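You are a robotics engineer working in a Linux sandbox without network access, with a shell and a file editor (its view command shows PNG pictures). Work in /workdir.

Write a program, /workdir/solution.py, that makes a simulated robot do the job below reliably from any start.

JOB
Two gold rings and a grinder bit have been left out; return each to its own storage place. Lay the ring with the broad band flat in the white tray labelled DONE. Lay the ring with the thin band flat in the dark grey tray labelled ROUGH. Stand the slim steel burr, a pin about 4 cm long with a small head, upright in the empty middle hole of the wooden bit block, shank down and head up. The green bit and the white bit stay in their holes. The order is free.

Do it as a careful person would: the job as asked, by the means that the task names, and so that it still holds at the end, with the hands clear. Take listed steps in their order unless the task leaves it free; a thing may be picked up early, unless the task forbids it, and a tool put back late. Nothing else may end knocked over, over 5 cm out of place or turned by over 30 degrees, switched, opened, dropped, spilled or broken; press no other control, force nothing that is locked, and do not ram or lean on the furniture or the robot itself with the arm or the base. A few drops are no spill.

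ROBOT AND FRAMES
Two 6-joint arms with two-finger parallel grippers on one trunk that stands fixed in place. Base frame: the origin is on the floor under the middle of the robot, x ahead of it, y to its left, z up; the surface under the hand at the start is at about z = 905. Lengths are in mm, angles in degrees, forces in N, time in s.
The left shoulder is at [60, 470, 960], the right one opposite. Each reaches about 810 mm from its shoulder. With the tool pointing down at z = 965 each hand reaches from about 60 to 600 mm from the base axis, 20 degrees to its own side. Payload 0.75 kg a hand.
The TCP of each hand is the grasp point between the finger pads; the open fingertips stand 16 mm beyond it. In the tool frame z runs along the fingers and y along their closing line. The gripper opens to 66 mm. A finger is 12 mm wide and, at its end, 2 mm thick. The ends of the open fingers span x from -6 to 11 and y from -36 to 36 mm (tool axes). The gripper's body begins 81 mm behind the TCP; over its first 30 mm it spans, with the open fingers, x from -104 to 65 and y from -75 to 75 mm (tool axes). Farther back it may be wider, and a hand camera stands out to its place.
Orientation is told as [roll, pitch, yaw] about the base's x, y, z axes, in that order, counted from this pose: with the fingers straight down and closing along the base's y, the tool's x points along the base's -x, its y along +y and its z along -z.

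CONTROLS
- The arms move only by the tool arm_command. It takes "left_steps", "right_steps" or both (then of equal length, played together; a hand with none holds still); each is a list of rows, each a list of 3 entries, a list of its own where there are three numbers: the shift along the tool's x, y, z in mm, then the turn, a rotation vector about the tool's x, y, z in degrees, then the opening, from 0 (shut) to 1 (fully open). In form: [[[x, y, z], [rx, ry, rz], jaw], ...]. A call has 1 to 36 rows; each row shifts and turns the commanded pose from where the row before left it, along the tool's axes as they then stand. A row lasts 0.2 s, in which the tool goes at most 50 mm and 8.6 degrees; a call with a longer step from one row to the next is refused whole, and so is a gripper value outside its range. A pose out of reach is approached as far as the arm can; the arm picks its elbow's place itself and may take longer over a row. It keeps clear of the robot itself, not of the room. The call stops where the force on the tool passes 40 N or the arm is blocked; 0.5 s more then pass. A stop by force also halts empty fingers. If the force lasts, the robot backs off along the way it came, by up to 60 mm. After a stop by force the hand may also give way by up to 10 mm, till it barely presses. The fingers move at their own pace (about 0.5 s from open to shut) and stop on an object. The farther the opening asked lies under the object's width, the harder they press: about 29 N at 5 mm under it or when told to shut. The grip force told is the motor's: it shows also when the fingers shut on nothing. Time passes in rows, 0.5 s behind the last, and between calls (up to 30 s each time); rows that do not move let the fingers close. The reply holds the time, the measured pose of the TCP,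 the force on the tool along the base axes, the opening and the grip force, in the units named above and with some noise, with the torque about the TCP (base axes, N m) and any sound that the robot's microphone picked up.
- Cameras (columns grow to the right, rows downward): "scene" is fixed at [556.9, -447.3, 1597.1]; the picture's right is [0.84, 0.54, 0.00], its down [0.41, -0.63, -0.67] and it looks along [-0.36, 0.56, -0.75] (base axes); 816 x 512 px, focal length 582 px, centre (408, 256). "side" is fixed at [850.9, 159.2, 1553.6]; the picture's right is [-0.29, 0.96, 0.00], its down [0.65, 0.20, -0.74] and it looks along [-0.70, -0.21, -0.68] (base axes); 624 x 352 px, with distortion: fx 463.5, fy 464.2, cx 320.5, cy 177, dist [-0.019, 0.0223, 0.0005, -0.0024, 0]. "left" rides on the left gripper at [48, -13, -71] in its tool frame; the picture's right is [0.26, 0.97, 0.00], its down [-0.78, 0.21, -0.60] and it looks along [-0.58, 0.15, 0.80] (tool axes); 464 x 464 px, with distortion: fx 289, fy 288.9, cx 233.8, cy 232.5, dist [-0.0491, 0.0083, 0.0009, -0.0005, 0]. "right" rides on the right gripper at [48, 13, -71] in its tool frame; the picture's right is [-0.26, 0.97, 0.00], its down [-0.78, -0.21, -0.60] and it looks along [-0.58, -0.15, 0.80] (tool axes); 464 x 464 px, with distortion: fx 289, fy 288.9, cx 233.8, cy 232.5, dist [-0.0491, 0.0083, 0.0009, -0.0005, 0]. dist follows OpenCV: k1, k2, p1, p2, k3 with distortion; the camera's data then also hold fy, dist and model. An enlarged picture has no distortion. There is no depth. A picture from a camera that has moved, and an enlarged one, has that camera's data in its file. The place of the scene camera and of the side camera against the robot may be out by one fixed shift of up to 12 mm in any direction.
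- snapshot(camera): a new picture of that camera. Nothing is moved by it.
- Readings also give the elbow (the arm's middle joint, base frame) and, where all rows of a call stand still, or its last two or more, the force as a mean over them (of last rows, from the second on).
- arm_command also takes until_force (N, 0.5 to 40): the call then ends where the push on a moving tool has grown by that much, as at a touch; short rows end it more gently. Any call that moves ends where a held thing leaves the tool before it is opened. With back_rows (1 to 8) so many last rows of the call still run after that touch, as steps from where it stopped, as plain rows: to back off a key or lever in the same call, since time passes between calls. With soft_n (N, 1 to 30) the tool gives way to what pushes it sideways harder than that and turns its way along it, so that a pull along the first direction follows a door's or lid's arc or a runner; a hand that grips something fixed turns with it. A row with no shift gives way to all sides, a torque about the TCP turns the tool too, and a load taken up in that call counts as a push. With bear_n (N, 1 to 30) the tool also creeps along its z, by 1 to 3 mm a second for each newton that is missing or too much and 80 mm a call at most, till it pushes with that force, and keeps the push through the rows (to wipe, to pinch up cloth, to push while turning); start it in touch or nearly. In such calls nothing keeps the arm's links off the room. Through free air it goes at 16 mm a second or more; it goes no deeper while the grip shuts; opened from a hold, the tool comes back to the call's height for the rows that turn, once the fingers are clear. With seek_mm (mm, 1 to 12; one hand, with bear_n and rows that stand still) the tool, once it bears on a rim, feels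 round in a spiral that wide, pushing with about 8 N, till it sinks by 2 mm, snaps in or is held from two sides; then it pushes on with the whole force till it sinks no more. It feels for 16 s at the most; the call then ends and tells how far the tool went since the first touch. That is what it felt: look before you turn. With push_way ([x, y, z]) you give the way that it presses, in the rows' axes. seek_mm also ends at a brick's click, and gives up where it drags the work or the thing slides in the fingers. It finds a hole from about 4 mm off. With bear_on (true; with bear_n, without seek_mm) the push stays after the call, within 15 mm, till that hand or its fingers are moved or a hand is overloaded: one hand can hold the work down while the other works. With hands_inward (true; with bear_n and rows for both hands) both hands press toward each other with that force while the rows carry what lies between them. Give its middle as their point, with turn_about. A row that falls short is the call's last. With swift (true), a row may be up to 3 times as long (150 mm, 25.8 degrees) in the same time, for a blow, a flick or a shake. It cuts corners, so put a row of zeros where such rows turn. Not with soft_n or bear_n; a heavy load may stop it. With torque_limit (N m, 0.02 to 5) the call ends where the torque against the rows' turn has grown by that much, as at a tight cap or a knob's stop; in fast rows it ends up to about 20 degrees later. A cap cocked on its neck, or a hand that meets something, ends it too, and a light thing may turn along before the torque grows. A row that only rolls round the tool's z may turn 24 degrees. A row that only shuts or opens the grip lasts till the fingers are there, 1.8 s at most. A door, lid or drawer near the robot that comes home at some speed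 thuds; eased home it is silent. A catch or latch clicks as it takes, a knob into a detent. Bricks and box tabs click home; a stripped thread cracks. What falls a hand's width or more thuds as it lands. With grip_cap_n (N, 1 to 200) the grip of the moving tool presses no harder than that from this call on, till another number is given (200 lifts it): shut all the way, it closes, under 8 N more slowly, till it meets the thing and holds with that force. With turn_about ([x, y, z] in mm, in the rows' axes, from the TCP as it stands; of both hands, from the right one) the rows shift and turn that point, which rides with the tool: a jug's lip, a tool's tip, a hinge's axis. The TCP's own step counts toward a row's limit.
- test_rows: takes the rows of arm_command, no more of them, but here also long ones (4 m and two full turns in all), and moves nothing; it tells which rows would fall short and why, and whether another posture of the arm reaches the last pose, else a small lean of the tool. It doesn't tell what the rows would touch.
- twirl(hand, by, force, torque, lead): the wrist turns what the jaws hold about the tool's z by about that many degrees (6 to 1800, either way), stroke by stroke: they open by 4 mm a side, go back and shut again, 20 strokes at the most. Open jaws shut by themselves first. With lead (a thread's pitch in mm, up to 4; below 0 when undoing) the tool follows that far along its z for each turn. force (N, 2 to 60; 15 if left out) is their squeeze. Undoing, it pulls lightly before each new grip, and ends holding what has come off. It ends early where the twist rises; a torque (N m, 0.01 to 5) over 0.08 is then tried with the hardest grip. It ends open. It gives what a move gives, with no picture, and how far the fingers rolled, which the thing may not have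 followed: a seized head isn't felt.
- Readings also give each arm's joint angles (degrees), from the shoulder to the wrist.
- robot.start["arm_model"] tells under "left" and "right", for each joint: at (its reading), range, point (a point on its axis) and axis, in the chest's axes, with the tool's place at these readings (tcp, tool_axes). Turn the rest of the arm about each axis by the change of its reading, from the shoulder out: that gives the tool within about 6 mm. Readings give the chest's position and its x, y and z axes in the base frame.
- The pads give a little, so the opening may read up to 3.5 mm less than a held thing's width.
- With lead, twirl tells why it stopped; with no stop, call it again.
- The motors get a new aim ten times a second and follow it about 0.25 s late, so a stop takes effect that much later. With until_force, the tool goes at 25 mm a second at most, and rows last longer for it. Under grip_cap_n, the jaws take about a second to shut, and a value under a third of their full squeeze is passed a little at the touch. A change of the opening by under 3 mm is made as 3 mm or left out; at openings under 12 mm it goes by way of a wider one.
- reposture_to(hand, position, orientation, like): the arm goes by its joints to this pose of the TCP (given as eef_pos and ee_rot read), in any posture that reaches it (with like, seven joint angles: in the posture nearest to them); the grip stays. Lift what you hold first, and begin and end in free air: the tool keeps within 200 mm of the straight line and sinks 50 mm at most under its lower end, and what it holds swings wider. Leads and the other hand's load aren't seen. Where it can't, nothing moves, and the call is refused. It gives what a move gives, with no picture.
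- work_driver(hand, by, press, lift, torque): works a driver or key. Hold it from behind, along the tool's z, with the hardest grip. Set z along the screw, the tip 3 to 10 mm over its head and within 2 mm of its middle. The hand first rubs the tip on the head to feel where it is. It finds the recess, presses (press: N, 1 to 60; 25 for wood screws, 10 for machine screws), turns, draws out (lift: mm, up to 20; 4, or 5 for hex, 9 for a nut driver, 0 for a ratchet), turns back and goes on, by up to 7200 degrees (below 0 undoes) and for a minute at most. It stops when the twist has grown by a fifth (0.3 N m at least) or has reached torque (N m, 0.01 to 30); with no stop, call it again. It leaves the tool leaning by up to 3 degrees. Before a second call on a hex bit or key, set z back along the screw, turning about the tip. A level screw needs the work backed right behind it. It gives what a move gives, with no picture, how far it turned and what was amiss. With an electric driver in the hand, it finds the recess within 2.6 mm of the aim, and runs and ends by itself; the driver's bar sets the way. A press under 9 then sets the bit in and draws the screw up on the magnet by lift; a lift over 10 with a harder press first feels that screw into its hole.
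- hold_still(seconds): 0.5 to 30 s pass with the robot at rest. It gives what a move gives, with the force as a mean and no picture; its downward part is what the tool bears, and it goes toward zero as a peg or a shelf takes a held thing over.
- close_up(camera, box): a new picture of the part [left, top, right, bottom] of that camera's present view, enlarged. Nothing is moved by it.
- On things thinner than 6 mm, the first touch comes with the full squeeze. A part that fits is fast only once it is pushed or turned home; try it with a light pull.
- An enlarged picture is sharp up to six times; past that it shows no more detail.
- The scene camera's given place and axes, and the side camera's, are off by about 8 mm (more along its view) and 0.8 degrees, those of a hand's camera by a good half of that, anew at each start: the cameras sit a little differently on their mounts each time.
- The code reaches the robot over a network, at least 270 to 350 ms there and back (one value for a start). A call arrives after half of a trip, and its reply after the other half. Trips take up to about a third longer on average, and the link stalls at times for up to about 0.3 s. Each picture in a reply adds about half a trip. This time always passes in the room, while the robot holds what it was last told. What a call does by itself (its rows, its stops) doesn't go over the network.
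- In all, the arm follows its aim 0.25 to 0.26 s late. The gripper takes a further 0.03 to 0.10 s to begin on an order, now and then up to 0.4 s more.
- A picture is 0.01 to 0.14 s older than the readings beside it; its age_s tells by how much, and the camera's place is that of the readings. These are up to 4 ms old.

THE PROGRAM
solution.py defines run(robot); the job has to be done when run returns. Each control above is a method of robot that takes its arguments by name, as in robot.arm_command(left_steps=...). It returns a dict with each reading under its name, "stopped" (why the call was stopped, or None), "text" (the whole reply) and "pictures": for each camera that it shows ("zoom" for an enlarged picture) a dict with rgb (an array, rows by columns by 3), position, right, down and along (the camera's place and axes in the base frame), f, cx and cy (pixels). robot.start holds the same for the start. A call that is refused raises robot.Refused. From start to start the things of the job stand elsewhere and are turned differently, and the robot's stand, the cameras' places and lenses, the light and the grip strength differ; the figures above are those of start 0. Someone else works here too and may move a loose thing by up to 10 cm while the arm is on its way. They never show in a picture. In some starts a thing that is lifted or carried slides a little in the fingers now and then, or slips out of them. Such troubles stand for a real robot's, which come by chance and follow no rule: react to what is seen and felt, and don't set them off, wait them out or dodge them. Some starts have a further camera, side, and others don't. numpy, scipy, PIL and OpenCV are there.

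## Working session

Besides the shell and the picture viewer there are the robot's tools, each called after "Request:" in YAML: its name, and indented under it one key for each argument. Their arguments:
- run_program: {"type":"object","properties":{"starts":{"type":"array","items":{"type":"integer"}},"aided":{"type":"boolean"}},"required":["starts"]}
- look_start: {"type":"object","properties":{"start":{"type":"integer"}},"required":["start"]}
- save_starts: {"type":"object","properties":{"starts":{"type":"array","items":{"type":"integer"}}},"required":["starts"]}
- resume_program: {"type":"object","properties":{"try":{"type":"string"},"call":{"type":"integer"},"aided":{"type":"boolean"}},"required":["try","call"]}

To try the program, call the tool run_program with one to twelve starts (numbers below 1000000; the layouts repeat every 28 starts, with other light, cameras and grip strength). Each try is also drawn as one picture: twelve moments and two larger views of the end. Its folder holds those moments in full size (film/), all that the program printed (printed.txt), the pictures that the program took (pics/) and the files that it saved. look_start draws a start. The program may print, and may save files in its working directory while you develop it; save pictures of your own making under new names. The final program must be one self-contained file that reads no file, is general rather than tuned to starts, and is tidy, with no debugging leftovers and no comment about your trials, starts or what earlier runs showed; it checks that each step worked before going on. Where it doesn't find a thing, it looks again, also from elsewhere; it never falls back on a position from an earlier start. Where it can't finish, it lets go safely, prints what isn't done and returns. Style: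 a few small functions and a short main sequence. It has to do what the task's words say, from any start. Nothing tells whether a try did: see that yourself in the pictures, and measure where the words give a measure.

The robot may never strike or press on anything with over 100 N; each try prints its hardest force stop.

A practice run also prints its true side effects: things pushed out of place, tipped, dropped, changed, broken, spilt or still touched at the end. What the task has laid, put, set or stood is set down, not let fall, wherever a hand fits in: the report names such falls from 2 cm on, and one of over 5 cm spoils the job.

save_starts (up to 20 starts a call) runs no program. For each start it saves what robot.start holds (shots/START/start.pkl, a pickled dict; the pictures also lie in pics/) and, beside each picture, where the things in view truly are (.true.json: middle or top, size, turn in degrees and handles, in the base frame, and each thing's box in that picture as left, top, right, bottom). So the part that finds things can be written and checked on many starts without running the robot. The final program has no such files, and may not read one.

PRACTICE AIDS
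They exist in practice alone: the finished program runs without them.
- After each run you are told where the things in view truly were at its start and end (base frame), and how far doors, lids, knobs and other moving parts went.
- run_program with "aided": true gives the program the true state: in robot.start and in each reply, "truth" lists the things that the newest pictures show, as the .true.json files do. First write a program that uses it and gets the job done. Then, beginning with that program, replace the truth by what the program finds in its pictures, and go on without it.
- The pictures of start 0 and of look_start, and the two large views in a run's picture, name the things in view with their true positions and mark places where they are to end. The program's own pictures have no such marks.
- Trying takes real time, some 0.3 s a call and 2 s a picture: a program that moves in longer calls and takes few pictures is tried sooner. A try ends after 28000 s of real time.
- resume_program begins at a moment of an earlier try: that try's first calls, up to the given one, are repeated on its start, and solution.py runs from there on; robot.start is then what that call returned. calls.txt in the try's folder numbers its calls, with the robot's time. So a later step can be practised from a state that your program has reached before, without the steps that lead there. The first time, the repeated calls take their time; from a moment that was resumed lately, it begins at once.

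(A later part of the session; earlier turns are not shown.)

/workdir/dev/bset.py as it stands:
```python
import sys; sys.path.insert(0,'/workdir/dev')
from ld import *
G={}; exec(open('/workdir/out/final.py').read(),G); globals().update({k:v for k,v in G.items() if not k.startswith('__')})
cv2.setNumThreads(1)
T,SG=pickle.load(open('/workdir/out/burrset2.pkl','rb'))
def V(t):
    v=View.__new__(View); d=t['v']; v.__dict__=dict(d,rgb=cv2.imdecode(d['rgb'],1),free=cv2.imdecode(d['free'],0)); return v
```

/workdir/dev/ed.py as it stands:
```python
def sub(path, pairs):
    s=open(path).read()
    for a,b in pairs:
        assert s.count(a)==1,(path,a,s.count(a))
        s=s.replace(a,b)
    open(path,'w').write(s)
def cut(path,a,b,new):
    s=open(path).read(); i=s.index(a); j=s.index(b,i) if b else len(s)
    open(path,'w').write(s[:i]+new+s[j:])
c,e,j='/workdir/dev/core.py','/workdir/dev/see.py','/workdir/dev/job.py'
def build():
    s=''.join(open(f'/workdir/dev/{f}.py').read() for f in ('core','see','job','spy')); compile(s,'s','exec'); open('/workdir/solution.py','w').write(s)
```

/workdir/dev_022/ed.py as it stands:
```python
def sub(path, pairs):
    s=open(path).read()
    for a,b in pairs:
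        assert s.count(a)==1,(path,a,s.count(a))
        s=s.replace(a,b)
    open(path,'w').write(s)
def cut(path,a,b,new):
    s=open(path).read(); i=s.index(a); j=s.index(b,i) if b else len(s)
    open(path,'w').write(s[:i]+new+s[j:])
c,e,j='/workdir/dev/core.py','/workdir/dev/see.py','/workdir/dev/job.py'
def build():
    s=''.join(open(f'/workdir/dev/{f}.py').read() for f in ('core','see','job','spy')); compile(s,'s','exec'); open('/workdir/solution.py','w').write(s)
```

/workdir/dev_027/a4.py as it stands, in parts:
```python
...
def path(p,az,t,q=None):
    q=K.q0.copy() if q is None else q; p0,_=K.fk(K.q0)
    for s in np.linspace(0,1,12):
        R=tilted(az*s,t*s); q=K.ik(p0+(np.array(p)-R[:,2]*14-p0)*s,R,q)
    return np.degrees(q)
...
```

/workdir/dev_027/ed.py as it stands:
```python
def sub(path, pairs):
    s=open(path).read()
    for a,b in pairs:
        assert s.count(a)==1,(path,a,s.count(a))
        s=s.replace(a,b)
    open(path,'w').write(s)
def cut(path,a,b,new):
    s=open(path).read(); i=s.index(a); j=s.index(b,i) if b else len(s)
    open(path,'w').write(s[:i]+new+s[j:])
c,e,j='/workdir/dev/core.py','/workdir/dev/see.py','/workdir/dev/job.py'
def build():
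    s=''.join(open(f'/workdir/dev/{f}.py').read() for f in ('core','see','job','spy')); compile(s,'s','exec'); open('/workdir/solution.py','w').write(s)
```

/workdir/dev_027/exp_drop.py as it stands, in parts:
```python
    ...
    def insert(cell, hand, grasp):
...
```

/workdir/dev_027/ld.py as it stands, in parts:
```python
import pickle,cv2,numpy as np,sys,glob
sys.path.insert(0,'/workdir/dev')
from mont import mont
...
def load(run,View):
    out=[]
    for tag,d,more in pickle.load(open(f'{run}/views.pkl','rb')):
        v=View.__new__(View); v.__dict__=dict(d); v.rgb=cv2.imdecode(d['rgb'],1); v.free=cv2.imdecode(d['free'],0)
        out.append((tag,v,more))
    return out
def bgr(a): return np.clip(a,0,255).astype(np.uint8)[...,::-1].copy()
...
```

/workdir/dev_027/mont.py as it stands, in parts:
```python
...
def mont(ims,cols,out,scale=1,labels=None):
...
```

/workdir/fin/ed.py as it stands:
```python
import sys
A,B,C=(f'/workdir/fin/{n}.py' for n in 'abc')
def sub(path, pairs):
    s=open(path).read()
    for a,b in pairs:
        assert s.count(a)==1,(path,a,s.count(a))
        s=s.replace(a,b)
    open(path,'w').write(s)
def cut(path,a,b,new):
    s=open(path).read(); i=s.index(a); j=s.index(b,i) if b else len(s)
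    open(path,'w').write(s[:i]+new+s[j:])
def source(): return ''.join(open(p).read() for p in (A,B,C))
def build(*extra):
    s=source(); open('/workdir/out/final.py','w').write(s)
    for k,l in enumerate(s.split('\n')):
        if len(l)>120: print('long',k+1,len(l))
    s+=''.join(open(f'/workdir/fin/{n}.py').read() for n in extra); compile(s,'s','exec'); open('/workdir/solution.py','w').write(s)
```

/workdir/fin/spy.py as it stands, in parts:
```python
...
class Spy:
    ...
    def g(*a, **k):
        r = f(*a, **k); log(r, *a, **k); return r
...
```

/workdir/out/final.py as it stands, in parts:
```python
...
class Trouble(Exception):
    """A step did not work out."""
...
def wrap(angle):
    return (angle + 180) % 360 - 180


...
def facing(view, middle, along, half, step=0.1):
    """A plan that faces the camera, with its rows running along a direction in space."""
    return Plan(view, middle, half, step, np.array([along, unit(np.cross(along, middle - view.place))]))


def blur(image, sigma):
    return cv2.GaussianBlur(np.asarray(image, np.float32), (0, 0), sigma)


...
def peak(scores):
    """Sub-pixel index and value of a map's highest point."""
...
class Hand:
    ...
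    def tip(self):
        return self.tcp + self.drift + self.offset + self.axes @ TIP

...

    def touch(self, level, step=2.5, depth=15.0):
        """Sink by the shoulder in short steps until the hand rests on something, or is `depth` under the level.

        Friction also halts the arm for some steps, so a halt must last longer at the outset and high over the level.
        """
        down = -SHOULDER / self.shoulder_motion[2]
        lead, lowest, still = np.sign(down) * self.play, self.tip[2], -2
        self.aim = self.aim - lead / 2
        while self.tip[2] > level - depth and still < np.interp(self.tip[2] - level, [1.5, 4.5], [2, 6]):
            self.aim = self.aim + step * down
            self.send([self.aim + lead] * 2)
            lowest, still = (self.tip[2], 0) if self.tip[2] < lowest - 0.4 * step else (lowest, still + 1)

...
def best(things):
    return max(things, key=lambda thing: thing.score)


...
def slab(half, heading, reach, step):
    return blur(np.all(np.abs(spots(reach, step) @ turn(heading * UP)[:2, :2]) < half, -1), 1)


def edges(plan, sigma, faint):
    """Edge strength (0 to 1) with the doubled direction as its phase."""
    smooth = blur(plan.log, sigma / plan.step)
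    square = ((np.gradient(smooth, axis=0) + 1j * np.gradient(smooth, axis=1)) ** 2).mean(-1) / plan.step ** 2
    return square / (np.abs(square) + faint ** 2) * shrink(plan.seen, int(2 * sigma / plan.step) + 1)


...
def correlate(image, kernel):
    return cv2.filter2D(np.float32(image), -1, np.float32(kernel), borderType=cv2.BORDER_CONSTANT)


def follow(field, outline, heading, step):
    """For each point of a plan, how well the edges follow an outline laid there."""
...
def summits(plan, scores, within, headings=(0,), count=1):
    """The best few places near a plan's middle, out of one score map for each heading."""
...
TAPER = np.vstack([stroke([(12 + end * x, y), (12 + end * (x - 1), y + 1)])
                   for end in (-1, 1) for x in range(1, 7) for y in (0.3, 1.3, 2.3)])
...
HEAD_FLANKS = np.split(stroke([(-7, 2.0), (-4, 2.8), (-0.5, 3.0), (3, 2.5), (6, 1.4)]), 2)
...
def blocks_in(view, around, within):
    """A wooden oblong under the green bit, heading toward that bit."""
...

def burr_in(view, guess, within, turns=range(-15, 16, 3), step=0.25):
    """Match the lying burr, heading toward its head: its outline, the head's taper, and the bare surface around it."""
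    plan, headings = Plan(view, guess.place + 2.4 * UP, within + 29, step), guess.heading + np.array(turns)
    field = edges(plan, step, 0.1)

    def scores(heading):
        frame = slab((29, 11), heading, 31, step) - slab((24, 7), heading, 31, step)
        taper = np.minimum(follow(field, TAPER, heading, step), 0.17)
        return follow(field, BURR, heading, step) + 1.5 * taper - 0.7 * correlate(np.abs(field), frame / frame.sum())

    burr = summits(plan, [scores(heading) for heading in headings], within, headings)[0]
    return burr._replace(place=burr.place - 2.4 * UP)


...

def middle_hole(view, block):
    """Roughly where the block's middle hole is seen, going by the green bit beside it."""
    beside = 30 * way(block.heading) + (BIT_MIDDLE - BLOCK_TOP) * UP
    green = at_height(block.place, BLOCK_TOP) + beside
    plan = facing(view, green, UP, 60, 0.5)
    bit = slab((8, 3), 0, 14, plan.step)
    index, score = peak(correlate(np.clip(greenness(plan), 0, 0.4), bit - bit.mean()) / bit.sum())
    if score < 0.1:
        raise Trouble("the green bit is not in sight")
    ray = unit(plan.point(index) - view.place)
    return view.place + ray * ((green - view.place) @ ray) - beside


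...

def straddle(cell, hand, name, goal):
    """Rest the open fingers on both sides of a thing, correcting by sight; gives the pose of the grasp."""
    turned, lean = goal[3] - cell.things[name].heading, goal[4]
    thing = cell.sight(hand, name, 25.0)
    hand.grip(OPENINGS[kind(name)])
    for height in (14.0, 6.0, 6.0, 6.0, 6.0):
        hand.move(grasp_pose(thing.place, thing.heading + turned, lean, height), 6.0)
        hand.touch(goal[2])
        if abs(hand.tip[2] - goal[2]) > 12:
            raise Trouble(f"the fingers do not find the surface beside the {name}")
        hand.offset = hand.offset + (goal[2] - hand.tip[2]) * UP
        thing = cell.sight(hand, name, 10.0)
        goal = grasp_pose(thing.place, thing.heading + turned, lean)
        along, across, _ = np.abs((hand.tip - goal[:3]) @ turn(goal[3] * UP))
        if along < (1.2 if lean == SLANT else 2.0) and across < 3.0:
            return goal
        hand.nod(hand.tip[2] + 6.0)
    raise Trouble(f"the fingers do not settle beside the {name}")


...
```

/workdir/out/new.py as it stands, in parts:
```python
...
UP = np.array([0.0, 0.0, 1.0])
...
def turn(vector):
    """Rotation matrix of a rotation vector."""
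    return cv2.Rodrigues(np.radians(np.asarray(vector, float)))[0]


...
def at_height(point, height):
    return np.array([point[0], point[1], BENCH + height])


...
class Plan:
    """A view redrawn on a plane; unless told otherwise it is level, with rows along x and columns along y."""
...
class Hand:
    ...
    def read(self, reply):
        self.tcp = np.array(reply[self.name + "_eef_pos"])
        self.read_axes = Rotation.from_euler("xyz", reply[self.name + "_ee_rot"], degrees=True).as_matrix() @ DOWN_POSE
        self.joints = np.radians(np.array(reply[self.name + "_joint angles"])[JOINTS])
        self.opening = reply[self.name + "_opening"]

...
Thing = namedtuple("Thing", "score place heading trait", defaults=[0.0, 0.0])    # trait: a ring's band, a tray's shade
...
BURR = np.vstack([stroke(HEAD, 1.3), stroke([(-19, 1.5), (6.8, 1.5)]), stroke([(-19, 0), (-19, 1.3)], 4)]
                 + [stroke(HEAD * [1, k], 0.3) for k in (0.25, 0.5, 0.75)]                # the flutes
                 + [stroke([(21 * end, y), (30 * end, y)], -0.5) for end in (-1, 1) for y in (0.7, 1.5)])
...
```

```bash
cd /workdir; cat > dev/j12.py <<'E'
from bset import *
Z=np.load('out/r11.npy'); Q=np.load('out/r11s.npy'); R=np.load('out/r6.npy')
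lab=np.array([t['lab'] for t in T])>0; near=np.array([t['near'] for t in T]); lab[603]=0; near[[603,122]]=1
s=np.nan_to_num(Z[:,0]); L=lambda m,rev,n=10:[(float(round(s[i],2)),int(i)) for i in sorted(np.where(m)[0],key=lambda i:s[i],reverse=rev)[:n]]
print('P',L(lab,False)); print('N',L(~lab&~near,True)); print('near',L(~lab&near,True)); print(np.percentile(s[lab],[5,25,50]))
old=R[np.arange(len(T)),(R[...,1]+2*np.minimum(R[...,3],.13)).argmax(1)]
print('turned',[(i,round(wrap(Z[i,3]-old[i,7]))) for i in np.where(lab)[0] if abs(wrap(Z[i,3]-old[i,7]))>4])
for w in (25,10):
    q=Q[Q[:,5]==w]; print(w,len(q)); print(np.percentile(q[:,:5],[0,2,10,50,90,98,100],axis=0))
print([(i,SG[i]['n'],Q[i].round(2)) for i in range(len(Q)) if np.hypot(*Q[i,2:4])>1.2 or Q[i,1]<0.6])
E
python3 dev/j12.py
```

```text
P [(0.64, 706), (0.67, 705), (0.67, 464), (0.7, 681), (0.71, 580), (0.72, 585), (0.73, 466), (0.73, 270), (0.73, 693), (0.74, 475)]
N [(0.58, 363), (0.56, 20), (0.56, 248), (0.56, 200), (0.56, 488), (0.55, 341), (0.55, 155), (0.55, 327), (0.55, 672), (0.54, 299)]
near [(0.67, 312), (0.65, 318), (0.65, 314), (0.59, 603), (0.58, 122), (0.56, 313), (0.53, 530), (0.5, 631), (0.5, 559), (0.5, 401)]
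[0.74 0.83 0.88]
turned [(np.int64(1), 5), (np.int64(679), 9), (np.int64(706), -8)]
25 62
[[ 0.19  0.23 -2.92 -1.69 -6.55]
 [ 0.52  0.67 -1.24 -1.51 -3.1 ]
 [ 0.54  0.72 -0.13 -0.73 -2.27]
 [ 0.61  0.81  0.01 -0.   -0.13]
 [ 0.69  0.91  1.11  0.15  0.42]
 [ 0.72  0.96  2.7   0.86  5.92]
 [ 0.73  0.97  3.96  1.01 15.2 ]]
10 112
[[ 0.47  0.61 -1.81 -1.74 -5.14]
 [ 0.5   0.62 -1.09 -1.24 -4.21]
 [ 0.55  0.66 -0.3  -0.8  -2.6 ]
 [ 0.63  0.77 -0.   -0.01 -0.09]
 [ 0.69  0.88  0.51  0.62  1.7 ]
 [ 0.71  0.91  3.37  1.2   2.93]
 [ 0.72  0.92  3.62  1.28  3.19]]
[(3, '028_start1200:56', array([ 0.62,  0.76, -1.81,  0.01, -1.78, 10.  ])), (4, '028_start1200:57', array([ 0.62,  0.69,  2.43, -0.55, -4.08, 10.  ])), (5, '028_start1200:58', array([ 0.62,  0.7 ,  1.98, -0.62, -4.13, 10.  ])), (14, '028_start1202:55', array([ 0.6 ,  0.77,  0.13, -1.74, -2.18, 10.  ])), (34, '028_start1207:49', array([ 0.63,  0.84,  0.66, -1.41, -2.99, 25.  ])), (35, '028_start1207:50', array([ 0.63,  0.8 , -1.62,  0.03,  0.04, 10.  ])), (40, '028_start1208:50', array([ 0.62,  0.84,  2.4 , -0.73, -0.98, 25.  ])), (45, '028_start1208:57', array([ 0.59,  0.76,  0.  , -1.25, -1.91, 10.  ])), (48, '028_start1209:51', array([ 0.68,  0.85,  0.02, -1.28, -3.08, 10.  ])), (49, '028_start1210:48', array([ 0.61,  0.83,  1.23, -0.32, -2.16, 25.  ])), (58, '029_start1212:36', array([ 0.68,  0.89,  1.61, -1.53, -2.49, 25.  ])), (68, '029_start1212:66', array([ 0.53,  0.67,  3.96,  0.19,  3.76, 25.  ])), (83, '029_start1213:62', array([ 0.62,  0.76,  0.04,  1.28,  0.53, 10.  ])), (90, '029_start1213:80', array([ 0.53,  0.73, -1.36,  1.01,  6.53, 25.  ])), (113, '029_start1215:52', array([ 0.55,  0.71,  2.79,  0.45,  2.98, 25.  ])), (115, '029_start1215:54', array([ 0.51,  0.61,  3.62,  1.14,  0.18, 10.  ])), (116, '029_start1215:55',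 array([ 0.55,  0.62,  3.47,  1.14,  0.63, 10.  ])), (117, '029_start1215:56', array([ 0.51,  0.64,  3.37,  1.22,  0.49, 10.  ])), (118, '029_start1215:57', array([ 0.53,  0.62,  3.36,  1.13,  0.79, 10.  ])), (127, '029_start1215:128', array([ 0.19,  0.23, -2.92,  0.93, 15.2 , 25.  ])), (131, '029_start1216:41', array([ 0.61,  0.8 ,  1.78, -0.97,  0.22, 10.  ])), (134, '029_start1217:39', array([ 0.63,  0.75,  1.8 , -0.53, -1.35, 10.  ])), (144, '029_start1218:51', array([ 0.53,  0.62,  1.24,  0.44, -2.68, 10.  ])), (151, '029_start1218:73', array([ 0.6 ,  0.81,  1.22, -1.69, -1.59, 25.  ])), (152, '029_start1218:74', array([ 0.47,  0.65, -0.38,  1.27,  0.21, 10.  ])), (166, '029_start1219:36', array([ 0.69,  0.93, -0.11, -1.33, -2.29, 25.  ]))]
```

```bash
cd /workdir; cat > dev/j13.py <<'E'
from bset import *
N={}; exec(open('out/new.py').read(),N)
O={}; exec(open('out/final_028.py').read(),O)
ims=[];lab=[]
for i in eval(sys.argv[1]):
    t=SG[i]; g=Thing(*t['g']); v=V(t); g=g._replace(place=at_height(g.place,0)); w=25 if v.tcp[2]>960 else 10
    a=O['burr_in'](v,g,w); b=N['burr_in'](v,g,w); row=[]
    for c,col in ((a,(0,0,255)),(b,(0,255,0))):
        plan=Plan(v,c.place+2.4*UP,(25,7),0.12,turn(c.heading*UP).T[:2]); im=bgr(plan.rgb)
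        for p,q,wt in BURR:
            if wt.real>0.5: cv2.line(im,(int((p.imag+7)/.12),int((p.real+25)/.12)),(int((q.imag+7)/.12),int((q.real+25)/.12)),col,1)
        row.append(im)
    ims.append(np.hstack(row)); lab.append(f'{i} {a.score:.2f} {b.score:.2f}')
mont(ims,6,'out/m1.png',1.0,lab)
E
python3 dev/j13.py "[3,4,14,35,45,48,83,115,117,131,134,144,152,68,40,58,20,30]"
```

```text
(no output)
```

View /workdir/out/m1.png

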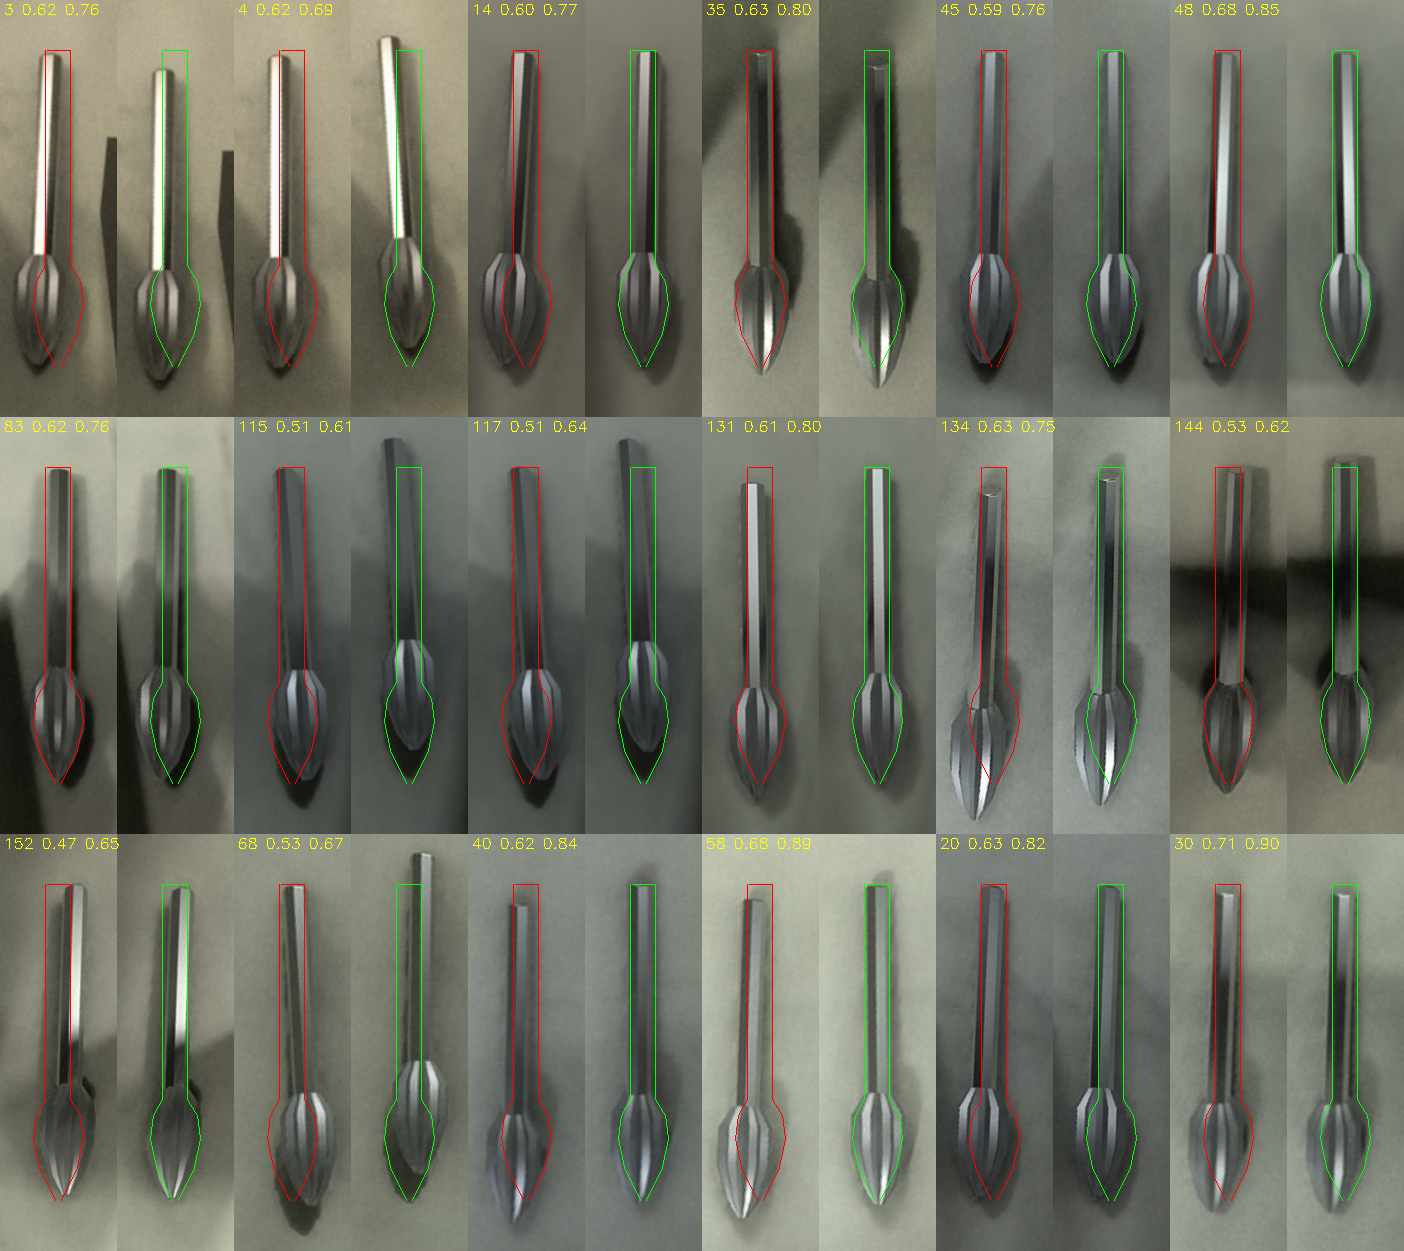

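```bash
cd /workdir/fin; python3 - <<'E'
from ed import *
cut(B,'def burr_in(','def middle_hole(','''def burr_marks(field, heading, step):
    """Rims and hems fit the burr's outline too, but its head tapers both ways and the surface around it is bare."""
    frame = slab((29, 11), heading, 31, step) - slab((24, 7), heading, 31, step)
    taper = np.minimum(follow(field, TAPER, heading, step), 0.17)
    return 1.5 * taper - 0.7 * correlate(np.abs(field), frame / frame.sum())


def burr_in(view, guess, within, turns=range(-15, 16, 3), step=0.25, strict=False):
    """Match the outline of the lying burr, heading toward its head."""
    plan, headings = Plan(view, guess.place + 2.4 * UP, within + 29, step), guess.heading + np.array(turns)
    field = edges(plan, step, 0.1)
    scores = [follow(field, BURR, h, step) + (burr_marks(field, h, step) if strict else 0) for h in headings]
    burr = summits(plan, scores, within, headings)[0]
    return burr._replace(place=burr.place - 2.4 * UP)


def burrs_in(view, guess, within):
    """Look for the burr in any heading."""
    rod = burr_in(view, guess, within, range(0, 360, 6), 0.35, strict=True)
    burr = best(burr_in(view, rod._replace(heading=rod.heading + flip), 8, strict=True) for flip in (0, 180))
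    return [burr] if burr.score > 0.61 else []


''')
build('spy')
E
cd ..; cat > dev/j14.py <<'E'
import sys; sys.path.insert(0,'/workdir/dev')
from ld import *
G={}; exec(open('/workdir/out/final.py').read(),G); globals().update({k:v for k,v in G.items() if not k.startswith('__')})
def ha(view, hole):
    plan = facing(view, hole + 24 * UP, UP, (22, 13), 0.15)
    field = edges(plan, 0.25, 0.1)
    scores = [np.min([follow(field, flank, 0, plan.step / size) for flank in HEAD_FLANKS], 0) for size in (0.9, 1, 1.1)]
    grey = np.abs(blur(plan.log[..., 0] - plan.log[..., 2], 10)) < 0.35
    m=(np.max(scores, 0) * grey)[60:-60, 30:-30]; i,s=peak(m); return s,(i-np.array(m.shape)/2)*0.15
for r in sorted(glob.glob('runs/02[689]*')):
    o=[]
    for k,(t,v,m) in enumerate(load(r,View)):
        if m.get('name')=='block' and t in('look_at','close') and k>45:
            g=Thing(*m['guess'])
            for b in blocks_in(v,g.place,30):
                s,d=ha(v,middle_hole(v,b))
                if s>0.4: o.append(f'{s:.2f} {d.round(1)}')
    print(r[5:],o[:3],flush=True)
E
python3 dev/j14.py
```

```text
026_start1000 ['0.78 [ 0.2 -5.1]']
026_start1001 ['0.66 [2.9 1.7]', '0.67 [2.5 1.6]']
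026_start1002 ['0.88 [1.7 0.6]', '0.85 [1.7 1. ]']
026_start1003 ['0.91 [1.1 0.3]', '0.88 [1.1 0.4]']
026_start1004 ['0.88 [4.5 1.9]', '0.87 [4.6 1.8]']
026_start1005 ['0.64 [-0.1  3.2]', '0.69 [0.5 3.2]']
026_start1006 ['0.87 [-0.8  0.8]', '0.88 [-0.8  0.9]']
026_start1007 ['0.82 [ 0.7 -0.3]', '0.82 [ 0.7 -0.3]']
026_start1008 ['0.71 [ 2.  -3.2]', '0.71 [ 1.8 -3.2]']
026_start1009 ['0.78 [1.4 0.6]']
026_start1010 ['0.66 [ 1.5 -4.2]', '0.65 [ 1.6 -4.2]']
026_start1011 ['0.86 [1.5 1.6]', '0.86 [1.5 1.5]']
028_start1200 []
028_start1201 ['0.68 [-1.   3.4]', '0.63 [-2.4  3.5]']
028_start1202 ['0.82 [-2.7  1.7]', '0.85 [-2.6  1.8]']
028_start1203 ['0.85 [0.4 2.1]', '0.85 [0.4 2.1]']
028_start1204 ['0.76 [ 1.3 -1.3]', '0.75 [ 1.  -1.6]']
028_start1205 ['0.76 [ 1.3 -0.2]', '0.78 [ 1.5 -0.5]']
028_start1206 ['0.58 [ 3.2 -4.2]', '0.59 [ 2.9 -4. ]']
028_start1207 ['0.89 [1.9 1.9]', '0.88 [1.9 1.9]']
028_start1208 ['0.94 [ 0.8 -1.9]', '0.94 [ 0.7 -1.9]']
028_start1209 ['0.92 [ 0.6 -4.7]', '0.93 [ 0.7 -4.6]']
028_start1210 ['0.89 [-0.5 -3.4]', '0.89 [-0.7 -3.4]']
028_start1211 ['0.67 [-0.2 -1.2]', '0.70 [-1.4 -0.5]']
029_start1212 ['0.42 [12.9 -8.4]', '0.40 [12.9 -8.1]', '0.49 [12.9 -8.5]']
029_start1213 ['0.65 [12.9 -0.1]', '0.72 [12.9 -0.2]', '0.67 [12.9 -0.1]']
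029_start1214 ['0.89 [4.2 1.8]']
029_start1215 []
029_start1216 []
029_start1217 []
029_start1218 []
029_start1219 []
```

```bash
cd /workdir/fin; python3 - <<'E'
from ed import *
sub(A,[('step=2.5, depth=15.0','step=2.5, depth=20.0')])
sub(C,[('''def straddle(cell, hand, name, goal):''','''def rest(hand, level):
    hand.touch(level)
    if not -18 < hand.tip[2] - level < 15:
        raise Trouble(f"the {hand.name} hand does not find the surface where it should be")


def straddle(cell, hand, name, goal):'''),
('''        hand.touch(goal[2])
        if abs(hand.tip[2] - goal[2]) > 12:
            raise Trouble(f"the fingers do not find the surface beside the {name}")
''','''        rest(hand, goal[2])
'''),
('''    hand.touch(goal[2])
    if abs(hand.tip[2] - goal[2]) > 10:
        raise Trouble(f"the {cell.held} does not come to rest where it should")
''','''    rest(hand, goal[2])
''')])
build('spy')
E
cd ..; grep -h "touch ()" runs/028*/log.txt runs/029*/log.txt | python3 -c "
import sys,re,numpy as np
A=[[float(x) for x in re.findall(r'-?\d+\.\d*',l.split('[')[1])] for l in sys.stdin]
e=np.array([a[-1] for a in A if a[0]>16.5]); print(len(e),np.sort(e))"; for s in 1212 1215; do grep -B1 -A14 -m1 "XXXX" /dev/null; done; grep -h "sight burr" runs/029_start1215/log.txt | sed -n 8,13p;  grep -h "touch" runs/029_start1215/log.txt | sed -n 9,14p; grep "GRIP\|DROP" runs/029_start1215/log.txt
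```

```text
36 [-1.  -0.6 -0.5 -0.5 -0.4 -0.4 -0.4 -0.4 -0.3 -0.3 -0.3 -0.2 -0.2 -0.1
 -0.1 -0.  -0.   0.1  0.2  0.2  0.2  0.3  0.3  0.4  0.4  0.4  0.7  0.8
  0.8  0.9  0.9  1.3  1.6  1.6  1.8  2. ]
  sight burr 0.55 [ 357.93 -287.89] h897 t0.00 tip [ 363.8  -276.72  978.35] offset 0.0
  sight burr 0.52 [ 359.46 -291.09] h894 t0.00 tip [ 358.64 -289.04  908.15] offset 2.1
  sight burr 0.51 [ 359.41 -291.35] h894 t0.00 tip [ 360.81 -291.41  907.79] offset 2.2
  sight burr 0.55 [ 359.49 -291.4 ] h894 t0.00 tip [ 361.44 -290.79  908.09] offset 2.5
  sight burr 0.51 [ 359.53 -291.27] h894 t0.00 tip [ 362.13 -292.07  908.05] offset 2.4
  sight burr 0.53 [ 359.83 -291.28] h894 t0.00 tip [ 363.29 -290.7   907.9 ] offset 2.4
   touch () [ 5.6  5.3  3.9  1.6 -0.2 -0.2 -0.3]
   touch () [5.4 5.6 3.4 0.8 0.1 0.1]
   touch () [ 6.9  6.5  3.7  3.2  0.2  0.1 -0. ]
   touch (1.5, 6.0) [ 7.2  6.7  6.3  6.4  5.1  3.6  1.5  0.5 -0.9 -0.8 -0.9]
   touch () [11.6 11.5 11.2  7.1  6.6  2.9  2.4  1.3  1.2  1.2]
   touch () [18.3 17.9 16.2 11.5 11.4  7.3  6.7  3.   1.3  0.4  0.3  0.3  0.2]
GRIP 1.8
GRIP 1.8
DROP 1 [-1.  1. 23.] ([431.0, -287.0, 926.0], 90)
GRIP 1.6
GRIP 3.2
DROP 2 [-0.  8.  7.] ([512.0, -285.0, 907.0], 87)
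GRIP 1.8
GRIP 1.4
DROP 3 [-1.  8. 11.] ([449.0, -287.0, 944.0], 0)
DROP end ([449.0, -287.0, 944.0], 0) [449.0, -295.0, 915.0]
```

```bash
cd /workdir/fin; python3 - <<'E'
from ed import *
sub(C,[('for height in (14.0, 6.0, 6.0, 6.0, 6.0):','for height in [14.0] + [6.0] * 6:')])
build('spy')
E
```

```text
(no output)
```

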